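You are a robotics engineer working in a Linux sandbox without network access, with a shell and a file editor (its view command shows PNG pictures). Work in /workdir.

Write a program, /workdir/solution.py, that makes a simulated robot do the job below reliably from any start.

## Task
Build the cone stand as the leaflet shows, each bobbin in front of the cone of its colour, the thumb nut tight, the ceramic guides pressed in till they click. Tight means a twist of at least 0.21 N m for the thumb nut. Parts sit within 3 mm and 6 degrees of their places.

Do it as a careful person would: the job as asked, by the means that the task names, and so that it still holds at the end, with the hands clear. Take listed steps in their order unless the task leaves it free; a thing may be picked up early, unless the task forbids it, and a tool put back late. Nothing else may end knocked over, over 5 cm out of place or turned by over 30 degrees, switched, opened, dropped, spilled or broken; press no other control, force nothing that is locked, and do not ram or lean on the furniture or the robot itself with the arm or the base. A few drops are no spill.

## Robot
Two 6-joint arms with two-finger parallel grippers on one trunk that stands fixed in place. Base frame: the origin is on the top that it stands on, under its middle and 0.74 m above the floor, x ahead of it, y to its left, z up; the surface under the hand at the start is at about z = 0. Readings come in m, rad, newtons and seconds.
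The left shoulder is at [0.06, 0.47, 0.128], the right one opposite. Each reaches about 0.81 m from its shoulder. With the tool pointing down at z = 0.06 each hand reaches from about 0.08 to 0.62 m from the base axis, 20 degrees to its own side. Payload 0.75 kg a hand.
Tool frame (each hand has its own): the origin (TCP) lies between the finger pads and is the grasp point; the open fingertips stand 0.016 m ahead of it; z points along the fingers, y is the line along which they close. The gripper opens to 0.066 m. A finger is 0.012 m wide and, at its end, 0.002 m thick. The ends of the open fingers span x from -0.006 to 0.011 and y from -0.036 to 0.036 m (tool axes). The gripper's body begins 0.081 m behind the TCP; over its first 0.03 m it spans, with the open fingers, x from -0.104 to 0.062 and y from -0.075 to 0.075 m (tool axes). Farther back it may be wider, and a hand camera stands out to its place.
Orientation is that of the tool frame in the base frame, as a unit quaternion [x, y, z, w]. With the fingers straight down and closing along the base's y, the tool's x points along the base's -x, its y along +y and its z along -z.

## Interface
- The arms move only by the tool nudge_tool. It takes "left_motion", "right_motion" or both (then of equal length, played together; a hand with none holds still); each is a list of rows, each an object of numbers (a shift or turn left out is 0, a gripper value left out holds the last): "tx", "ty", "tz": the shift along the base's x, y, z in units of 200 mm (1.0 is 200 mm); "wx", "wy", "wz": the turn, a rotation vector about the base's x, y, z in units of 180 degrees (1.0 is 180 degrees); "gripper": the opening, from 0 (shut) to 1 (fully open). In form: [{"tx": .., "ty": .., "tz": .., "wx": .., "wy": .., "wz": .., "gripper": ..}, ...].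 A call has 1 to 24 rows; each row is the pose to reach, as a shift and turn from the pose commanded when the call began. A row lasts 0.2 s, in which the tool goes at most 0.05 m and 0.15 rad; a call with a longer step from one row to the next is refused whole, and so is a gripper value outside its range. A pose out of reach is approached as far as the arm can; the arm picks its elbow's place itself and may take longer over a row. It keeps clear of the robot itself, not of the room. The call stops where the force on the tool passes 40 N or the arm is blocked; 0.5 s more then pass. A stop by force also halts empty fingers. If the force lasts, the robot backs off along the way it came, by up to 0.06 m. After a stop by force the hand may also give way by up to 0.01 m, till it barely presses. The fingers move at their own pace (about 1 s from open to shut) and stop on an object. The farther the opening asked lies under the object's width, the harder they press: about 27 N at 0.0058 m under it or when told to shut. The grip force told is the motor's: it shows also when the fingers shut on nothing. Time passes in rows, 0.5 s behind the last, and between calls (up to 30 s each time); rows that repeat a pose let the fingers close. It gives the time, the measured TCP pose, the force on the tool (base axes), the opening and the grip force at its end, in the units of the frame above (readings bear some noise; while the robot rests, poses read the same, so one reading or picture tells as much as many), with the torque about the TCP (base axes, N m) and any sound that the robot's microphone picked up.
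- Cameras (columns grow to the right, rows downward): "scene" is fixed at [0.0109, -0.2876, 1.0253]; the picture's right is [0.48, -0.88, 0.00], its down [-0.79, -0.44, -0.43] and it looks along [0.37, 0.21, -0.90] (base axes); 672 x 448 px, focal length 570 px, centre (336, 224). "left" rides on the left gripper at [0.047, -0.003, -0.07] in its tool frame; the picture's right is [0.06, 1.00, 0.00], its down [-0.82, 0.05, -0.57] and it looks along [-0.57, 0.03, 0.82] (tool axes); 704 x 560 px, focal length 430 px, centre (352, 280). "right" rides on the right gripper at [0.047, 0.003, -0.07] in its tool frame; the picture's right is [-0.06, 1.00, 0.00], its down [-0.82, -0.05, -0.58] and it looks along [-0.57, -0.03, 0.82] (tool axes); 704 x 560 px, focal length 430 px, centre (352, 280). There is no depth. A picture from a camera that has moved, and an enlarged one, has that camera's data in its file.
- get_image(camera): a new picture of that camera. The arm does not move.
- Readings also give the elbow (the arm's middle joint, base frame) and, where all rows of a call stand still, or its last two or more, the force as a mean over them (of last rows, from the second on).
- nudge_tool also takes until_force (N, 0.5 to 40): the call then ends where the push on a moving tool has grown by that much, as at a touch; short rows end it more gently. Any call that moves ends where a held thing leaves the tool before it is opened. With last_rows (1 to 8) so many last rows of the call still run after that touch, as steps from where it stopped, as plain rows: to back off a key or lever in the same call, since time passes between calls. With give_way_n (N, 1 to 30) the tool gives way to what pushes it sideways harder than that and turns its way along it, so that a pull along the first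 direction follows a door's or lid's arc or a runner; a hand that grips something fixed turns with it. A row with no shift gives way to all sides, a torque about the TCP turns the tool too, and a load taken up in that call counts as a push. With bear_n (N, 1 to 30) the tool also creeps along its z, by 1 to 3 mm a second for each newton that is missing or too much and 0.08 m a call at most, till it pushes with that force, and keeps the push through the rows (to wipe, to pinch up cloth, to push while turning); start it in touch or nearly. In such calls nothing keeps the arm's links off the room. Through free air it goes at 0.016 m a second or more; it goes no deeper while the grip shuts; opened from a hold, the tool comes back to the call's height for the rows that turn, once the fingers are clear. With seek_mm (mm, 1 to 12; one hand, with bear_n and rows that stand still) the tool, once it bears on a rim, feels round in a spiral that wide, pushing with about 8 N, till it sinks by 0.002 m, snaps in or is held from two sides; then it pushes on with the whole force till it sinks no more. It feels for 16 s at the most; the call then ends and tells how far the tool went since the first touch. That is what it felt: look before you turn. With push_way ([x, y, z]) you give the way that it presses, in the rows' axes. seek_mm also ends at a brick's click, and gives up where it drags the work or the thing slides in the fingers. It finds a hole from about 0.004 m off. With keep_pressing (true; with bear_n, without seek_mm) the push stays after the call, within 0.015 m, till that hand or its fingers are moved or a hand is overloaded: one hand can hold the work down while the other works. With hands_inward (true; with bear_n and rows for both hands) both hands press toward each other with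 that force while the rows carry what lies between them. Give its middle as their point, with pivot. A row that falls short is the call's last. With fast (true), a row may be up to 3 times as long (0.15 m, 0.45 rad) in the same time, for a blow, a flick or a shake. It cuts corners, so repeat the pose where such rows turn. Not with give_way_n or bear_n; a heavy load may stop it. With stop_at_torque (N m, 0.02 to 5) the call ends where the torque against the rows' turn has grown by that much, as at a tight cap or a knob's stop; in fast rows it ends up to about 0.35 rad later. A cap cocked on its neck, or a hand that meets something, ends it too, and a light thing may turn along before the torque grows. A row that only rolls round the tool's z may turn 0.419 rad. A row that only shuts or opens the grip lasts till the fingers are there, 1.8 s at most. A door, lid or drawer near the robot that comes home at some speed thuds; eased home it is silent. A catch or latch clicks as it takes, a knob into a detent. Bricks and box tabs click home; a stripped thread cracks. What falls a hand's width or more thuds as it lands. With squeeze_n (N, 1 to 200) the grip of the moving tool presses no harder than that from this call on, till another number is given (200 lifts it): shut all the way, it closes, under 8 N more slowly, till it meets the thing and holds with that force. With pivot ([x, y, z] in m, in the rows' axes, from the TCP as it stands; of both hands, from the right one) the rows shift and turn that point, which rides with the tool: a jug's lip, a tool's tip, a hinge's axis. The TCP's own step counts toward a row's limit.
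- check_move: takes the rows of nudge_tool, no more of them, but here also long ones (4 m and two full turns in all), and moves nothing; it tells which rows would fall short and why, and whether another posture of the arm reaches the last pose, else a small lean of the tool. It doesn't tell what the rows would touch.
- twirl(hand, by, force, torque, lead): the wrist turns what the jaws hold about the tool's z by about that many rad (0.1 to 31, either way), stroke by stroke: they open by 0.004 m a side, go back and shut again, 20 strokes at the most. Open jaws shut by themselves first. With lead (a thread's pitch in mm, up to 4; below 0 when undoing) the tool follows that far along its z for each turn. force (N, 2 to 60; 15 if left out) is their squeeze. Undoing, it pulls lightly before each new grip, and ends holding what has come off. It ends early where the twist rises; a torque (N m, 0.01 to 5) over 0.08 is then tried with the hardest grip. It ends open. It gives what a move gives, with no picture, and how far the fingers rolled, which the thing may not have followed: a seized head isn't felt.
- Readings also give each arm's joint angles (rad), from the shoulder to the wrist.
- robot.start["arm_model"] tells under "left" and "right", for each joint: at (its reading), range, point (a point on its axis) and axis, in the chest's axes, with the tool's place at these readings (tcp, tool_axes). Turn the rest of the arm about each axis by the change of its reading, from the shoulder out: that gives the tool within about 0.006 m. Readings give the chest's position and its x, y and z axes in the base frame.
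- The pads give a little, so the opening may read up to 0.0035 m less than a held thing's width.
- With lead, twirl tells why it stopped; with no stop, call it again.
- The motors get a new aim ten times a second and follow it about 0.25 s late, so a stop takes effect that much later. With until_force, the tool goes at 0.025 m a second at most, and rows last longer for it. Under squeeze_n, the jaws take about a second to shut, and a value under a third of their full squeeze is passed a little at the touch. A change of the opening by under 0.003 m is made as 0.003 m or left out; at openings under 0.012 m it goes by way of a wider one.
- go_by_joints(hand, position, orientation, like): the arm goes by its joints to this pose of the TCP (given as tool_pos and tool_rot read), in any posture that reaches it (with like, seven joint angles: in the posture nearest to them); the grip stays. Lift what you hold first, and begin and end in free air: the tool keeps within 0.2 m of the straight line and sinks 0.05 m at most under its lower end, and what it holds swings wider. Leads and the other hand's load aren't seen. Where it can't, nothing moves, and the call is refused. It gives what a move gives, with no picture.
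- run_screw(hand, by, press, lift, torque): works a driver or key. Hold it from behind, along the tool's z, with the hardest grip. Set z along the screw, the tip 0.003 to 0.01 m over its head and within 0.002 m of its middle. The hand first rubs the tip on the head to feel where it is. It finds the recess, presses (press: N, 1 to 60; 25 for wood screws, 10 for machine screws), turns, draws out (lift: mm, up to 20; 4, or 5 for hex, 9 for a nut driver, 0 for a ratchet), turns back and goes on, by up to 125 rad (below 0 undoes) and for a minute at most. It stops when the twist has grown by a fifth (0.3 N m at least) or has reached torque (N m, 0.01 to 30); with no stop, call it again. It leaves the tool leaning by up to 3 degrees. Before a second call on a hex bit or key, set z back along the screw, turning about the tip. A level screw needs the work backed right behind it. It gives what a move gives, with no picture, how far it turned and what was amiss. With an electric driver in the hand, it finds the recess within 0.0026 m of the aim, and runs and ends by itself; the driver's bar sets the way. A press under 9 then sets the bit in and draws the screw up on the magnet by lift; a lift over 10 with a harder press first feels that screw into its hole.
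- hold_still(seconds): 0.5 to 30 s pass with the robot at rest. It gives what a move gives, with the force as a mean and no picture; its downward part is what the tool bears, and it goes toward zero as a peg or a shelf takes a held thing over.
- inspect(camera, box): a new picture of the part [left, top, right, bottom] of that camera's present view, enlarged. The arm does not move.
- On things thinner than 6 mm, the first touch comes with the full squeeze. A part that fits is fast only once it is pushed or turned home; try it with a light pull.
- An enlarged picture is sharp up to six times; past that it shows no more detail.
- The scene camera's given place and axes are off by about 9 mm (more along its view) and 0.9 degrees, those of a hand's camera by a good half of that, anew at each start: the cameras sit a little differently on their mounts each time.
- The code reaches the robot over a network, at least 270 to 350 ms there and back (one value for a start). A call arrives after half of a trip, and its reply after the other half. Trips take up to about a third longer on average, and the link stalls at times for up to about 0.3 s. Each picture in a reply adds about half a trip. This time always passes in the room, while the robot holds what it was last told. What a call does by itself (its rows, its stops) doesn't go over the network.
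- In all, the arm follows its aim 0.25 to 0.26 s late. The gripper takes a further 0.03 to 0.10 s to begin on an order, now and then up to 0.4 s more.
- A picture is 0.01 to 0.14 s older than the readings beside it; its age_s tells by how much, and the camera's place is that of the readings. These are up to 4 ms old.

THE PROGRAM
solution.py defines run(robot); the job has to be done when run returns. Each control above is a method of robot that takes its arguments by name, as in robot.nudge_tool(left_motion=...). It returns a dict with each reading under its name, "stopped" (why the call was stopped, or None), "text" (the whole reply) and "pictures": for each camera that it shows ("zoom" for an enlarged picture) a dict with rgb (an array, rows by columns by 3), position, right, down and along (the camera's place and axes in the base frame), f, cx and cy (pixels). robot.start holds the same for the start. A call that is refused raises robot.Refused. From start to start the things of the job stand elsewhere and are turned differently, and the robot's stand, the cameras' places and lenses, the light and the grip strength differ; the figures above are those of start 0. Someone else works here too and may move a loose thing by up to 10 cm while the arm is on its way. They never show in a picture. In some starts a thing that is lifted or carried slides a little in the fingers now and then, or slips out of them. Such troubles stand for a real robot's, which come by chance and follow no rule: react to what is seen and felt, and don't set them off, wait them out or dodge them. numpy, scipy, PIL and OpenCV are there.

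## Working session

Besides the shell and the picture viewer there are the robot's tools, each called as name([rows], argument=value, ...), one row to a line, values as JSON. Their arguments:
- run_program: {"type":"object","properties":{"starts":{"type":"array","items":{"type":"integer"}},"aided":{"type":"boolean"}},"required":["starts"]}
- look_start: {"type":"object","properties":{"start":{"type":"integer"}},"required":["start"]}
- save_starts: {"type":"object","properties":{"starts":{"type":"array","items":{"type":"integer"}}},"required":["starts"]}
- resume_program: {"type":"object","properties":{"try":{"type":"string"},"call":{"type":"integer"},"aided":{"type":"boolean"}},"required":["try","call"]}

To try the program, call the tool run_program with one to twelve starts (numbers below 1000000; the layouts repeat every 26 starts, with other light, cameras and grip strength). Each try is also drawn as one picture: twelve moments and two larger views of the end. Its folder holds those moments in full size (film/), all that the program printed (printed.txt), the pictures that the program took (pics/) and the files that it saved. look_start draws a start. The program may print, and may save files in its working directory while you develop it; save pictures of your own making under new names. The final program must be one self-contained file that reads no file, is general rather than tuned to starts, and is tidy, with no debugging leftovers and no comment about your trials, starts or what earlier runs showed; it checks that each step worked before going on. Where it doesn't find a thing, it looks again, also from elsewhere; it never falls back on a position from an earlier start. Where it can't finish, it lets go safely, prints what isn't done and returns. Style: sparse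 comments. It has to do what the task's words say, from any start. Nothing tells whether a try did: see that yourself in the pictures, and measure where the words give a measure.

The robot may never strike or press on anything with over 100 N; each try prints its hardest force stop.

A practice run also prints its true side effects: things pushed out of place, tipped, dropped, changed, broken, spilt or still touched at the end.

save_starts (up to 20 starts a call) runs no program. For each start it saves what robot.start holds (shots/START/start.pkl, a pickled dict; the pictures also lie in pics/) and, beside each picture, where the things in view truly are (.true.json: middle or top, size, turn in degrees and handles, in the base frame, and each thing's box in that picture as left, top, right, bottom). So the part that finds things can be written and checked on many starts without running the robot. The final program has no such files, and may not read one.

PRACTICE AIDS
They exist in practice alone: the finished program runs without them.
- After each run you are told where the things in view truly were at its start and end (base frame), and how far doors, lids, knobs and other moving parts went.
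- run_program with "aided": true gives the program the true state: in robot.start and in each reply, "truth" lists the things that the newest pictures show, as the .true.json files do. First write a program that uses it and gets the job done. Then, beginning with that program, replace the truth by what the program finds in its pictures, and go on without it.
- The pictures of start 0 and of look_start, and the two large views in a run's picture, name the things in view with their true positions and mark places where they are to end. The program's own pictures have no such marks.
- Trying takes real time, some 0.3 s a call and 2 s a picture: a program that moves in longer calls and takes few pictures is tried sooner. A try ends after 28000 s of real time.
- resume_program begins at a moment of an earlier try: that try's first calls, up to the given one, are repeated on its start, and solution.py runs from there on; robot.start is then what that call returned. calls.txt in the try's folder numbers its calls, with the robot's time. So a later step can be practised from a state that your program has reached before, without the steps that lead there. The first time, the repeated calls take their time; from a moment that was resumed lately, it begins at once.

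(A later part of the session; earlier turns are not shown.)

```bash
cd /workdir && wc -l src/*.py dev/*.py
```

```text
   263 src/a_geom.py
   130 src/b_parts.py
   104 src/c_belief.py
   286 src/d_vision.py
   245 src/e_arm.py
   171 src/f_eyes.py
   109 src/g_hands.py
    96 src/h_find.py
   215 src/i_handle.py
     5 dev/build.py
     9 dev/data.py
    50 dev/dims.py
    18 dev/e1.py
    13 dev/e2.py
    30 dev/e3.py
    16 dev/e4.py
    12 dev/e5.py
    14 dev/e6.py
    19 dev/e7.py
    15 dev/e8.py
     8 dev/e9.py
    21 dev/fk.py
    31 dev/geo0.py
    92 dev/hook.py
    10 dev/lay.py
    14 dev/mont.py
     7 dev/ov.py
    19 dev/plot.py
    42 dev/refit.py
    19 dev/t1.py
    32 dev/t10.py
    30 dev/t11.py
    30 dev/t12.py
    19 dev/t13.py
    14 dev/t14.py
     7 dev/t15.py
     6 dev/t16.py
    14 dev/t17.py
     7 dev/t2.py
    23 dev/t3.py
    29 dev/t4.py
    41 dev/t5.py
    18 dev/t6.py
    10 dev/t7.py
     9 dev/t8.py
     4 dev/t8b.py
    14 dev/t9.py
    25 dev/vis.py
    81 dev/xl.py
     6 dev/zall.py
    15 dev/zm.py
  2517 total
```

```bash
cd /workdir && cat src/a_geom.py src/b_parts.py src/c_belief.py
```

```text
"""Builds the cone stand with two arms, steering by model fits in the hand cameras."""
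import cv2
import numpy as np
from scipy.spatial.transform import Rotation

MM = 1e-3
DEG = np.pi / 180
EX, EY, EZ = np.eye(3)


# ---------------------------------------------------------------- poses

def unit(v):
    return v / np.maximum(np.linalg.norm(v, axis=-1, keepdims=True), 1e-12)


def norm(v):
    return float(np.linalg.norm(v))


def wrap(a, period=2 * np.pi):
    return (a + period / 2) % period - period / 2


def rot(v):
    return cv2.Rodrigues(np.array(v, float))[0]


def rotvec(R):
    return Rotation.from_matrix(R).as_rotvec()


def pose(p=(0, 0, 0), R=None):
    T = np.eye(4)
    T[:3, 3] = p
    if R is not None:
        T[:3, :3] = R
    return T


def inv(T):
    return pose(-T[:3, :3].T @ T[:3, 3], T[:3, :3].T)


def apply(T, P):
    return np.asarray(P) @ T[:3, :3].T + T[:3, 3]


def shifted(T, d):
    """Shifts by d[:3] and turns by d[3:] about the pose's own origin, in the outer axes."""
    return pose(T[:3, 3] + d[:3], rot(d[3:]) @ T[:3, :3])


def gap(A, B):
    """The step that takes B to A."""
    return np.r_[A[:3, 3] - B[:3, 3], rotvec(A[:3, :3] @ B[:3, :3].T)]


def flat_pose(x, y, z, yaw=0.0):
    return pose((x, y, z), rot(EZ * yaw))


def yaw_of(T):
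    return float(np.arctan2(T[1, 0], T[0, 0]))


def turn_onto(a, b):
    axis = np.cross(a, b)
    angle = np.arctan2(norm(axis), a @ b)
    if norm(axis) < 1e-9:
        axis = np.cross(a, EX if abs(a[0]) < 0.9 else EY)
    return rot(unit(axis) * angle)


def angle_between(a, b):
    return float(np.arctan2(norm(np.cross(a, b)), a @ b))


def cross_matrix(v):
    return np.array([[0, -v[2], v[1]], [v[2], 0, -v[0]], [-v[1], v[0], 0]])


def hand_axes(heading, tilt=0.0):
    """Fingers down, the camera looking towards the heading; a tilt swings the fingers that way too."""
    return rot(EZ * heading) @ rot(-EY * tilt) @ np.diag([-1.0, 1, -1])


def spaced(low, high, step):
    return np.linspace(low, high, int(np.ceil(abs(high - low) / step - 1e-9)) + 1)


# ---------------------------------------------------------------- solids

class Lathe:
    """A solid of revolution about z. Profile rows are (radius, height, edge weight) in mm, run anticlockwise."""

    def __init__(self, profile, at=(0, 0, 0)):
        rows = np.array(profile, float)
        self.r, self.z, self.weight = rows[:, 0] * MM, rows[:, 1] * MM, rows[:, 2]
        self.at = np.array(at, float) * MM
        self.dr, self.dz = np.roll(self.r, -1) - self.r, np.roll(self.z, -1) - self.z
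        self.centre = self.at + EZ * (self.z.max() + self.z.min()) / 2
        self.radius = np.hypot(self.r.max(), np.ptp(self.z) / 2)

    def edges(self, eye, step):
        eye = eye - self.at
        out = []
        for r, z, w in zip(self.r, self.z, self.weight):
            if w > 0:
                a = np.linspace(0, 2 * np.pi, int(np.clip(2 * np.pi * r / step, 14, 72)), endpoint=False)
                c, s, o = np.cos(a), np.sin(a), np.ones_like(a)
                out.append(np.c_[r * c, r * s, z * o, -s, c, 0 * o, w * o])
        away, bearing = np.hypot(eye[0], eye[1]), np.arctan2(eye[1], eye[0])
        for r, z, dr, dz in zip(self.r, self.z, self.dr, self.dz):
            if dz < 2.5 * MM:
                continue
            cosine = (r + dr / dz * (eye[2] - z)) / max(away, 1e-9)
            if abs(cosine) < 0.97:
                n = int(np.clip(dz / step, 1, 40))
                t = (np.arange(n) + 0.5) / n
                for a in (bearing + np.arccos(cosine), bearing - np.arccos(cosine)):
                    c, s = np.cos(a), np.sin(a)
                    along = unit(np.array([dr * c, dr * s, dz]))
                    out.append(np.c_[(r + dr * t) * c, (r + dr * t) * s, z + dz * t, np.tile(along, (n, 1)), np.ones(n)])
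        out = np.vstack(out) if out else np.zeros((0, 7))
        out[:, :3] += self.at
        return out

    def hit(self, eye, D):
        """For rays eye + t D: the least t at which they meet the solid."""
        e = eye - self.at
        a2, b2, c2 = (D[:, :2] ** 2).sum(1)[:, None], (D[:, :2] @ e[:2])[:, None], e[:2] @ e[:2]
        dz = D[:, 2:3]
        steep = np.abs(self.dz) > 1e-6
        k = self.dr[steep] / self.dz[steep]
        r0 = self.r[steep] + k * (e[2] - self.z[steep])
        a, b, c = a2 - (k * dz) ** 2, b2 - r0 * k * dz, c2 - r0 ** 2
        best = np.full(len(D), np.inf)
        with np.errstate(all='ignore'):
            root = np.sqrt(b * b - a * c)
            for t in ((-b - root) / a, (-b + root) / a):
                s = (e[2] + t * dz - self.z[steep]) / self.dz[steep]
                best = np.minimum(best, np.where((s >= 0) & (s <= 1) & (t > 0), t, np.inf).min(1))
            if not steep.all():
                t = (self.z[~steep] - e[2]) / dz
                s = (np.sqrt(a2 * t * t + 2 * b2 * t + c2) - self.r[~steep]) / self.dr[~steep]
                best = np.minimum(best, np.where((s >= 0) & (s <= 1) & (t > 0), t, np.inf).min(1))
        return best

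    def distance(self, P):
        """From the outer wall and the ends; the bore counts as solid."""
        P = P - self.at
        r, z = np.hypot(P[:, 0], P[:, 1]), P[:, 2]
        top = self.z.argmax() + 1
        side = r - np.interp(z, self.z[1:top], self.r[1:top])
        ends = np.maximum(self.z.min() - z, z - self.z.max())
        return np.hypot(np.maximum(side, 0), np.maximum(ends, 0)) + np.minimum(np.maximum(side, ends), 0)

    def skin(self, step):
        out = []
        for r, z, dr, dz in zip(self.r, self.z, self.dr, self.dz):
            for t in spaced(0, 1, step / max(np.hypot(dr, dz), 1e-6))[:-1]:
                a = spaced(0, 2 * np.pi, step / max(r + dr * t, step))[:-1]
                out.append(np.c_[np.cos(a), np.sin(a), 0 * a] * (r + dr * t) + EZ * (z + dz * t))
        return np.vstack(out) + self.at


class Box:
    """A block with rounded edges, in mm. Weights are those of its outline, its inner creases and its foot."""

    def __init__(self, low, high, rounding=0.0, weights=(1, 0.5, 0.5)):
        low, high = np.array(low, float) * MM, np.array(high, float) * MM
        self.centre, self.half = (low + high) / 2, (high - low) / 2
        self.rounding, self.weights = rounding * MM, weights
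        self.radius = norm(self.half)

    def edges(self, eye, step):
        eye = eye - self.centre
        core = self.half - self.rounding
        out = [np.zeros((0, 7))]
        for k in range(3):
            i, j = (k + 1) % 3, (k + 2) % 3
            if core[k] < 1.2 * MM:
                continue
            n = int(np.clip(2 * core[k] / step, 1, 40))
            for si in (-1, 1):
                for sj in (-1, 1):
                    u, v = si * eye[i] - core[i], sj * eye[j] - core[j]
                    faces = int(u > self.rounding) + int(v > self.rounding)
                    if faces == 0:
                        continue
                    foot = (i == 2 and si < 0) or (j == 2 and sj < 0)
                    w = self.weights[2 if foot else faces - 1]
                    if w == 0:
                        continue
                    normal = unit(np.array([1.0, 1.0] if faces == 2 else [abs(v), abs(u)]))
                    rows = np.zeros((n, 7))
                    rows[:, k] = ((np.arange(n) + 0.5) / n * 2 - 1) * core[k]
                    rows[:, i] = si * (core[i] + self.rounding * normal[0])
                    rows[:, j] = sj * (core[j] + self.rounding * normal[1])
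                    rows[:, 3 + k], rows[:, 6] = 1, w
                    out.append(rows)
        out = np.vstack(out)
        out[:, :3] += self.centre
        return out

    def hit(self, eye, D):
        half = self.half - 0.45 * self.rounding
        with np.errstate(all='ignore'):
            a, b = (self.centre - half - eye) / D, (self.centre + half - eye) / D
        near, far = np.minimum(a, b).max(1), np.maximum(a, b).min(1)
        return np.where((near < far) & (near > 0), near, np.inf)

    def distance(self, P):
        d = np.abs(P - self.centre) - self.half
        return np.linalg.norm(np.maximum(d, 0), axis=1) + np.minimum(d.max(1), 0)

    def skin(self, step):
        P = np.stack(np.meshgrid(*[spaced(-h, h, step) for h in self.half]), -1).reshape(-1, 3)
        return P[(np.abs(P) > self.half - 1e-9).any(1)] + self.centre


class Wire:
    """A chain of straight edges, in mm."""

    def __init__(self, *points):
        self.points = np.array(points, float) * MM
        self.centre = self.points.mean(0)

    def edges(self, eye, step):
        out = []
        for a, b in zip(self.points[:-1], self.points[1:]):
            n = int(np.clip(norm(b - a) / step, 1, 25))
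            t = (np.arange(n)[:, None] + 0.5) / n
            out.append(np.c_[a + t * (b - a), np.tile(unit(b - a), (n, 1)), np.ones(n)])
        return np.vstack(out)


class Shape:
    """Solids, and marks that show as edges but hide nothing."""

    def __init__(self, *solids, marks=()):
        self.solids, self.marks = solids, tuple(marks)
        self.skin = np.vstack([s.skin(7 * MM) for s in solids]) if solids else np.zeros((1, 3))
        self.low, self.high = self.skin.min(0), self.skin.max(0)
        self.centre = (self.low + self.high) / 2
        self.radius = float(np.linalg.norm(self.skin - self.centre, axis=1).max()) + MM

    def edges(self, eye, depth_step):
        return np.vstack([s.edges(eye, depth_step * norm(eye - s.centre)) for s in self.solids + self.marks])

    def hit(self, eye, D):
        best = np.full(len(D), np.inf)
        length2 = (D * D).sum(1)
        for s in self.solids:
            c = s.centre - eye
            close = np.flatnonzero(c @ c - (D @ c) ** 2 / length2 < s.radius ** 2)
            if len(close):
                best[close] = np.minimum(best[close], s.hit(eye, D[close]))
        return best

    def distance(self, P):
        return np.min([s.distance(P) for s in self.solids], 0)
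# ---------------------------------------------------------------- the kit, in mm

TRAY_TOP, PLATE_TOP = 9, 14.1
BOSSES, PINS, SOCKET = ((-68, 10), (68, 10)), ((-26, -45), (26, -45)), (0, 10)


def block(x, y, half, top):
    return Box((x - half, y - half, TRAY_TOP), (x + half, y + half, top), 0.7, (1, 0.7, 0.7))


def peg(x, y, radius, top):
    return Lathe([(0, TRAY_TOP, 0), (radius, TRAY_TOP, 0), (radius, top, 0), (0, top, 0)], (x, y, 0))


def base_shape():
    z, y, wall, hole = PLATE_TOP, SOCKET[1], 14.3, 7.3
    boss = [(5.25, z, 0), (15, z, 0.5), (13, 31.5, 0.7), (12.5, 32, 0), (5.85, 32, 0), (5.25, 31.4, 1)]
    pin = [(0, z, 0), (2.6, z, 0.3), (2.6, 29, 0), (1.7, 30, 0.5), (0, 30, 0)]
    return Shape(Box((-120, -65, 1), (120, 65, z), 4.6, (1, 0, 0.3)),
                 *[Lathe(boss, (*at, 0)) for at in BOSSES], *[Lathe(pin, (*at, 0)) for at in PINS],
                 Box((-wall, y - wall, z), (-hole, y + wall, 42), 0.8), Box((hole, y - wall, z), (wall, y + wall, 42), 0.8),
                 Box((-hole, y - wall, z), (hole, y - hole, 42), 0.8), Box((-hole, y + hole, z), (hole, y + wall, 42), 0.8),
                 marks=[Box((-118.6, -63.6, 0), (118.6, 63.6, 1), 0, (0, 0, 0.5))])


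def turned(*profile):
    return Shape(Lathe(profile))


def circle(radius, x, y, z):
    return Lathe([(radius, z, 1), (radius, z, 0)], (x, y, 0))


SHAPES = {
    'base': base_shape(),
    'left tray': Shape(Box((-120, -125, 0), (120, 125, TRAY_TOP), 1), block(0, -90, 13.6, 31), block(80, -90, 13.6, 31),
                       *[peg(x, y, 4, 14) for x, y in ((0, -5), (0, 85), (-78, 48), (-78, 105), (85, -5), (85, 85))],
                       peg(-82, -96, 12, 17), peg(-82, -18, 12, 17)),
    'right tray': Shape(Box((-125, -120, 0), (115, 120, TRAY_TOP), 1), block(75, -70, 16.6, 39),
                        block(0, 25, 9, 18), block(0, 80, 9, 18),
                        *[Box((-100, y - 5, TRAY_TOP), (-50, y + 5, 17), 0.7) for y in (-35, 35)],
                        peg(0, -30, 2, 14), peg(0, -85, 2, 14), peg(70, 75, 3, 14), peg(70, 5, 7.5, 17)),
    'spindle': turned((0, 0, 0), (4, 0, 0.5), (5, 1, 0.5), (5, 104, 0.7), (4, 105, 1), (0, 105, 0)),
    'dish': turned((5.55, 0, 0), (28.3, 0, 0), (29, 0.7, 1), (29, 11, 1), (26.2, 11, 0.5), (26.2, 4.1, 0.3), (5.55, 4.1, 0.5)),
    'felt': turned((6.4, 0, 0), (23.3, 0, 0), (24, 0.7, 1), (24, 5.3, 1), (23.3, 6, 0.2), (6.4, 6, 0.2), (5.7, 5.3, 1), (5.7, 0.7, 0)),
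    'holder': turned((6.2, 0, 0.3), (13.6, 0, 0), (14, 0.4, 1), (9.55, 35.3, 1), (8.8, 36, 0.3), (6.25, 36, 0.2), (5.5, 35.25, 1),
                     (5.5, 0.7, 0.7)),
    'cone': turned((14, 0, 0), (23, 0, 0), (25.2, 1.6, 0.5), (18.4, 69.8, 0.4), (16, 73, 0.3), (10.05, 73, 1), (9.05, 82, 1),
                   (6.3, 82, 1)),
    'bobbin': turned((3.05, 0, 0), (13, 0, 0.6), (13, 1.1, 0.4), (12.2, 1.1, 0.6), (12.2, 9.85, 0), (13, 9.85, 0.7), (13, 11, 0.7),
                     (11.7, 11, 1), (6, 11, 1), (3.05, 11, 0.7)),
    'mast': Shape(Box((-7, -7, 0), (7, 7, 201), 0.3, (1, 1, 1)), Box((-5, -5, 201), (5, 5, 208.4), 0.1, (1, 1, 0.5)),
                  Lathe([(0, 208.4, 0), (3.9, 208.4, 0), (3.9, 224.2, 0.3), (2.95, 225.2, 1), (0, 225.2, 0)])),
    'guide arm': Shape(Box((-82, -12, 0), (82, 12, 9), 0.4, (1, 1, 1)),
                       marks=[circle(5.35, -68, 0, 9), circle(5.35, 68, 0, 9), Box((-5.7, -5.7, 9), (5.7, 5.7, 9), 0, (1, 1, 1))]),
    'washer': turned((5, 0, 0), (11.6, 0, 0), (12, 0.4, 1), (12, 3.6, 1), (11.6, 4, 0.5), (4.95, 4, 0.5), (4.5, 3.55, 1), (4.5, 0.4, 0)),
    'nut': turned((4.3, 0, 0), (10, 0, 0.5), (10, 6.4, 0), (15.9, 7, 1), (15.9, 17.6, 1), (15.3, 18.2, 0.3), (5, 18.2, 0.3), (4.3, 17.5, 1)),
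    'guide': turned((2, 0, 0.5), (3.9, 0, 0.5), (4.65, 0.7, 1), (4.65, 7, 0.3), (8, 7, 1), (8, 15, 1), (7, 16, 0.4), (4, 16, 0.5),
                    (1.95, 13.1, 0.5)),
}

# Where each part belongs on its tray: kind, x, y, height of its foot, turn in degrees.
TRAYS = {
    'left tray': [('spindle', 0, -90, 9, 0), ('spindle', 80, -90, 9, 0), ('dish', 0, -5, 9, 0), ('dish', 0, 85, 9, 0),
                  ('felt', -82, -96, 17, 0), ('felt', -82, -18, 17, 0), ('holder', -78, 48, 9, 0),
                  ('holder', -78, 105, 9, 0), ('cone', 85, -5, 9, 0), ('cone', 85, 85, 9, 0)],
    'right tray': [('bobbin', 0, -30, 9, 0), ('bobbin', 0, -85, 9, 0), ('mast', 75, -70, 9, 0), ('guide arm', -75, 0, 17, 90),
                   ('washer', 70, 5, 17, 0), ('nut', 70, 75, 9, 0), ('guide', 0, 25, 11, 0), ('guide', 0, 80, 11, 0)],
}

# Log colours beside the trays' wood: brightness, red less green, blue less green.
WOOD = np.array([5.1, 0.13, -0.31])
COLOURS = {
    'base': {'olive': (-0.25, -0.02, -0.1)}, 'left tray': {'wood': (0, 0, 0)}, 'right tray': {'wood': (0, 0, 0)},
    'spindle': {'steel': (-0.45, -0.02, 0.08)}, 'mast': {'steel': (-0.55, -0.08, 0.14)},
    'dish': {'black': (-1.13, -0.09, 0.24)}, 'felt': {'red': (-0.8, 1.04, 0.12)}, 'holder': {'white': (-0.25, -0.04, 0.08)},
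    'cone': {'brown': (-1.09, 0.35, -0.33), 'blue': (-1.12, -0.33, 0.61)},
    'bobbin': {'brown': (-0.66, 0.16, -0.07), 'blue': (-0.62, -0.28, 0.47)},
    'guide arm': {'steel': (-0.04, -0.1, 0.22)}, 'washer': {'brass': (-0.77, 0.16, -0.56)},
    'nut': {'black': (-1.18, -0.08, 0.19)}, 'guide': {'white': (0.04, -0.06, 0.17)},
}

# The tilts, in degrees, at which a loose thing can rest.
TILTS = {'holder': (0, 97.1), 'guide': (0, 90), 'cone': (0, 95.5), 'spindle': (90,), 'mast': (90,)}
# How far either way to try the heading of a thing that is not round.
HEADINGS = {'base': 90, 'left tray': 30, 'right tray': 30, 'mast': 180, 'guide arm': 90}


# How a part is held: height of the fingertips on it, its width there, and the turn after which it repeats (0: round).
HOLDS = {'bobbin': (5, 26, 0), 'spindle': (85, 10, 0), 'dish': (6.5, 58, 0), 'felt': (3, 48, 0), 'holder': (22, 22.5, 0),
         'cone': (55, 39.8, 0), 'mast': (180, 14, 90), 'guide arm': (4, 24, 180), 'washer': (2, 24, 0), 'nut': (11, 32, 0),
         'guide': (11, 15.8, 0)}
SQUEEZE = {'felt': 6}
MOST_TILT = {'mast': 15, 'nut': 0, 'guide arm': 22}


def resting(shape, heading, tilt, x, y, level):
    """The pose at which a shape rests on a level with its middle over x, y."""
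    R = rot(EZ * heading) @ rot(EY * tilt)
    middle = R @ shape.centre
    return pose((x - middle[0], y - middle[1], level - (shape.skin @ R[2]).min()), R)


# One finger in tool axes, y counted outwards from its tip's inner face.
FINGER_BACK = ((-21, 5.4, -39.4), (-1.4, 0, 16.7), (9.3, 0, 16.7))
FINGER_FRONT = ((9.9, 0.6, 13.7), (19.4, 22.8, -35))
FINGER_OUTLINE = ((-26, 6.7, -53.4), (-1.4, 0, 16.7), (9.3, 0, 16.7), (9.9, 0.6, 13.7), (19.4, 22.8, -35), (19.4, 90, -35), (-26, 160, -53.4))
TIP = np.array([4, 0, 15]) * MM


def finger_points(points, opening, side):
    return (np.array(points, float) + EY * opening / 2 / MM) * (1, side, 1)


def finger_shape(opening):
    return Shape(marks=[Wire(*finger_points(line, opening, side)) for line in (FINGER_BACK, FINGER_FRONT) for side in (-1, 1)])


BODY_POINTS = np.vstack([Box(low, high).skin(13 * MM) for low, high in (
    ((-38, -75, -111), (38, 75, -81)), ((-108, -28, -165), (-38, 28, -83)),
    ((30, -14, -100), (64, 14, -62)), ((-40, -45, -215), (40, 45, -111)))])
FINGER_POINTS = np.array([(x, y, 16.7 - s) for s in (0, 3, 6, 10, 15, 21, 28, 36, 45, 55, 65, 75, 85)
                          for x in spaced(-1.4 - 0.35 * s, 9.3 + 0.2 * s, 4 + s / 8)
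                          for y in spaced(0.096 * s, 2 + 0.42 * s, 4 + s / 8)])


def hand_points(opening):
    """Points on the gripper in tool axes, and the room that each should be given."""
    P = np.vstack([BODY_POINTS] + [finger_points(FINGER_POINTS, opening, side) * MM for side in (-1, 1)])
    return P, np.clip(0.07 * (10 * MM - P[:, 2]), 0, 7 * MM)
# ---------------------------------------------------------------- what is believed

def doubt(shift, turn=0.0, pivot=(0, 0, 0)):
    """The covariance of a pose that may be off by so many mm and degrees, turning about a point beside its origin."""
    L = np.diag(np.r_[np.ones(3) * shift * MM, np.ones(3) * turn * DEG])
    L[:3, 3:] = cross_matrix(pivot) @ L[3:, 3:]
    return L @ L.T


class Belief:
    """One Kalman filter over the errors of all frames: joints, hands, cameras and things."""

    def __init__(self):
        self.frames, self.P = [], np.zeros((0, 0))

    def add(self, frame):
        self.frames.append(frame)
        self.P = np.pad(self.P, (0, 6))
        return slice(len(self.P) - 6, len(self.P))

    def factor(self, H):
        """Writes the errors H x as L z with z of unit spread; G z is then the error of all frames."""
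        scale = np.tile(np.repeat([1.0, 0.05], 3), len(H) // 6)[:, None]
        PH = self.P @ (H * scale).T
        value, axes = np.linalg.eigh(H * scale @ PH)
        keep = value > (0.01 * MM) ** 2
        size, axes = np.sqrt(value[keep]), axes[:, keep]
        return axes * size / scale, PH @ axes / size

    def update(self, G, z, cov):
        step = G @ z
        for frame in self.frames:
            frame.correct(step[frame.slot])
        self.P -= G @ (np.eye(len(z)) - cov) @ G.T


class Frame:
    """A pose that rides on a parent. Its error is a shift and a turn in the parent's axes."""

    def __init__(self, belief, parent, local, cov):
        self.belief, self.slot = belief, belief.add(self)
        self.reset(parent, local, cov)

    def reset(self, parent, local, cov):
        self.parent, self.local = parent, local.copy()
        self.fade(0.0, cov)

    def fade(self, kept, cov):
        P = self.belief.P
        P[self.slot] *= kept
        P[:, self.slot] *= kept
        P[self.slot, self.slot] += cov

    def loosen(self, cov):
        self.fade(1.0, cov)

    def tie(self, M):
        """Adds M x to this frame's error."""
        P = self.belief.P
        P[self.slot] += M @ P
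        P[:, self.slot] += P @ M.T

    def correct(self, step):
        self.local = shifted(self.local, step)

    @property
    def T(self):
        return self.local if self.parent is None else self.parent.T @ self.local

    def motion(self, point):
        """How a point on this frame moves and turns with the errors of all frames."""
        if self.parent is None:
            M, R = np.zeros((6, len(self.belief.P))), np.eye(3)
        else:
            M, R = self.parent.motion(point), self.parent.T[:3, :3]
        M[:, self.slot] += np.block([[R, cross_matrix(self.T[:3, 3] - point) @ R], [0 * R, R]])
        return M

    def rides_on(self, frame):
        return self is frame or (isinstance(self.parent, Frame) and self.parent.rides_on(frame))


class Thing(Frame):
    def __init__(self, belief, kind):
        super().__init__(belief, None, np.eye(4), doubt(0))
        self.kind, self.shape = kind, SHAPES.get(kind)
        self.large = kind in ('base', 'left tray', 'right tray')
        self.known = self.fitted = False
        self.colour = None

    def put(self, T, cov, parent=None):
        self.reset(parent, T if parent is None else inv(parent.T) @ T, cov)
        self.known = True

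    def at(self, x=0.0, y=0.0, z=0.0):
        return apply(self.T, np.array([x, y, z]) * MM)

    @property
    def axis(self):
        return self.T[:3, 2]

    @property
    def middle(self):
        return apply(self.T, self.shape.centre)
```

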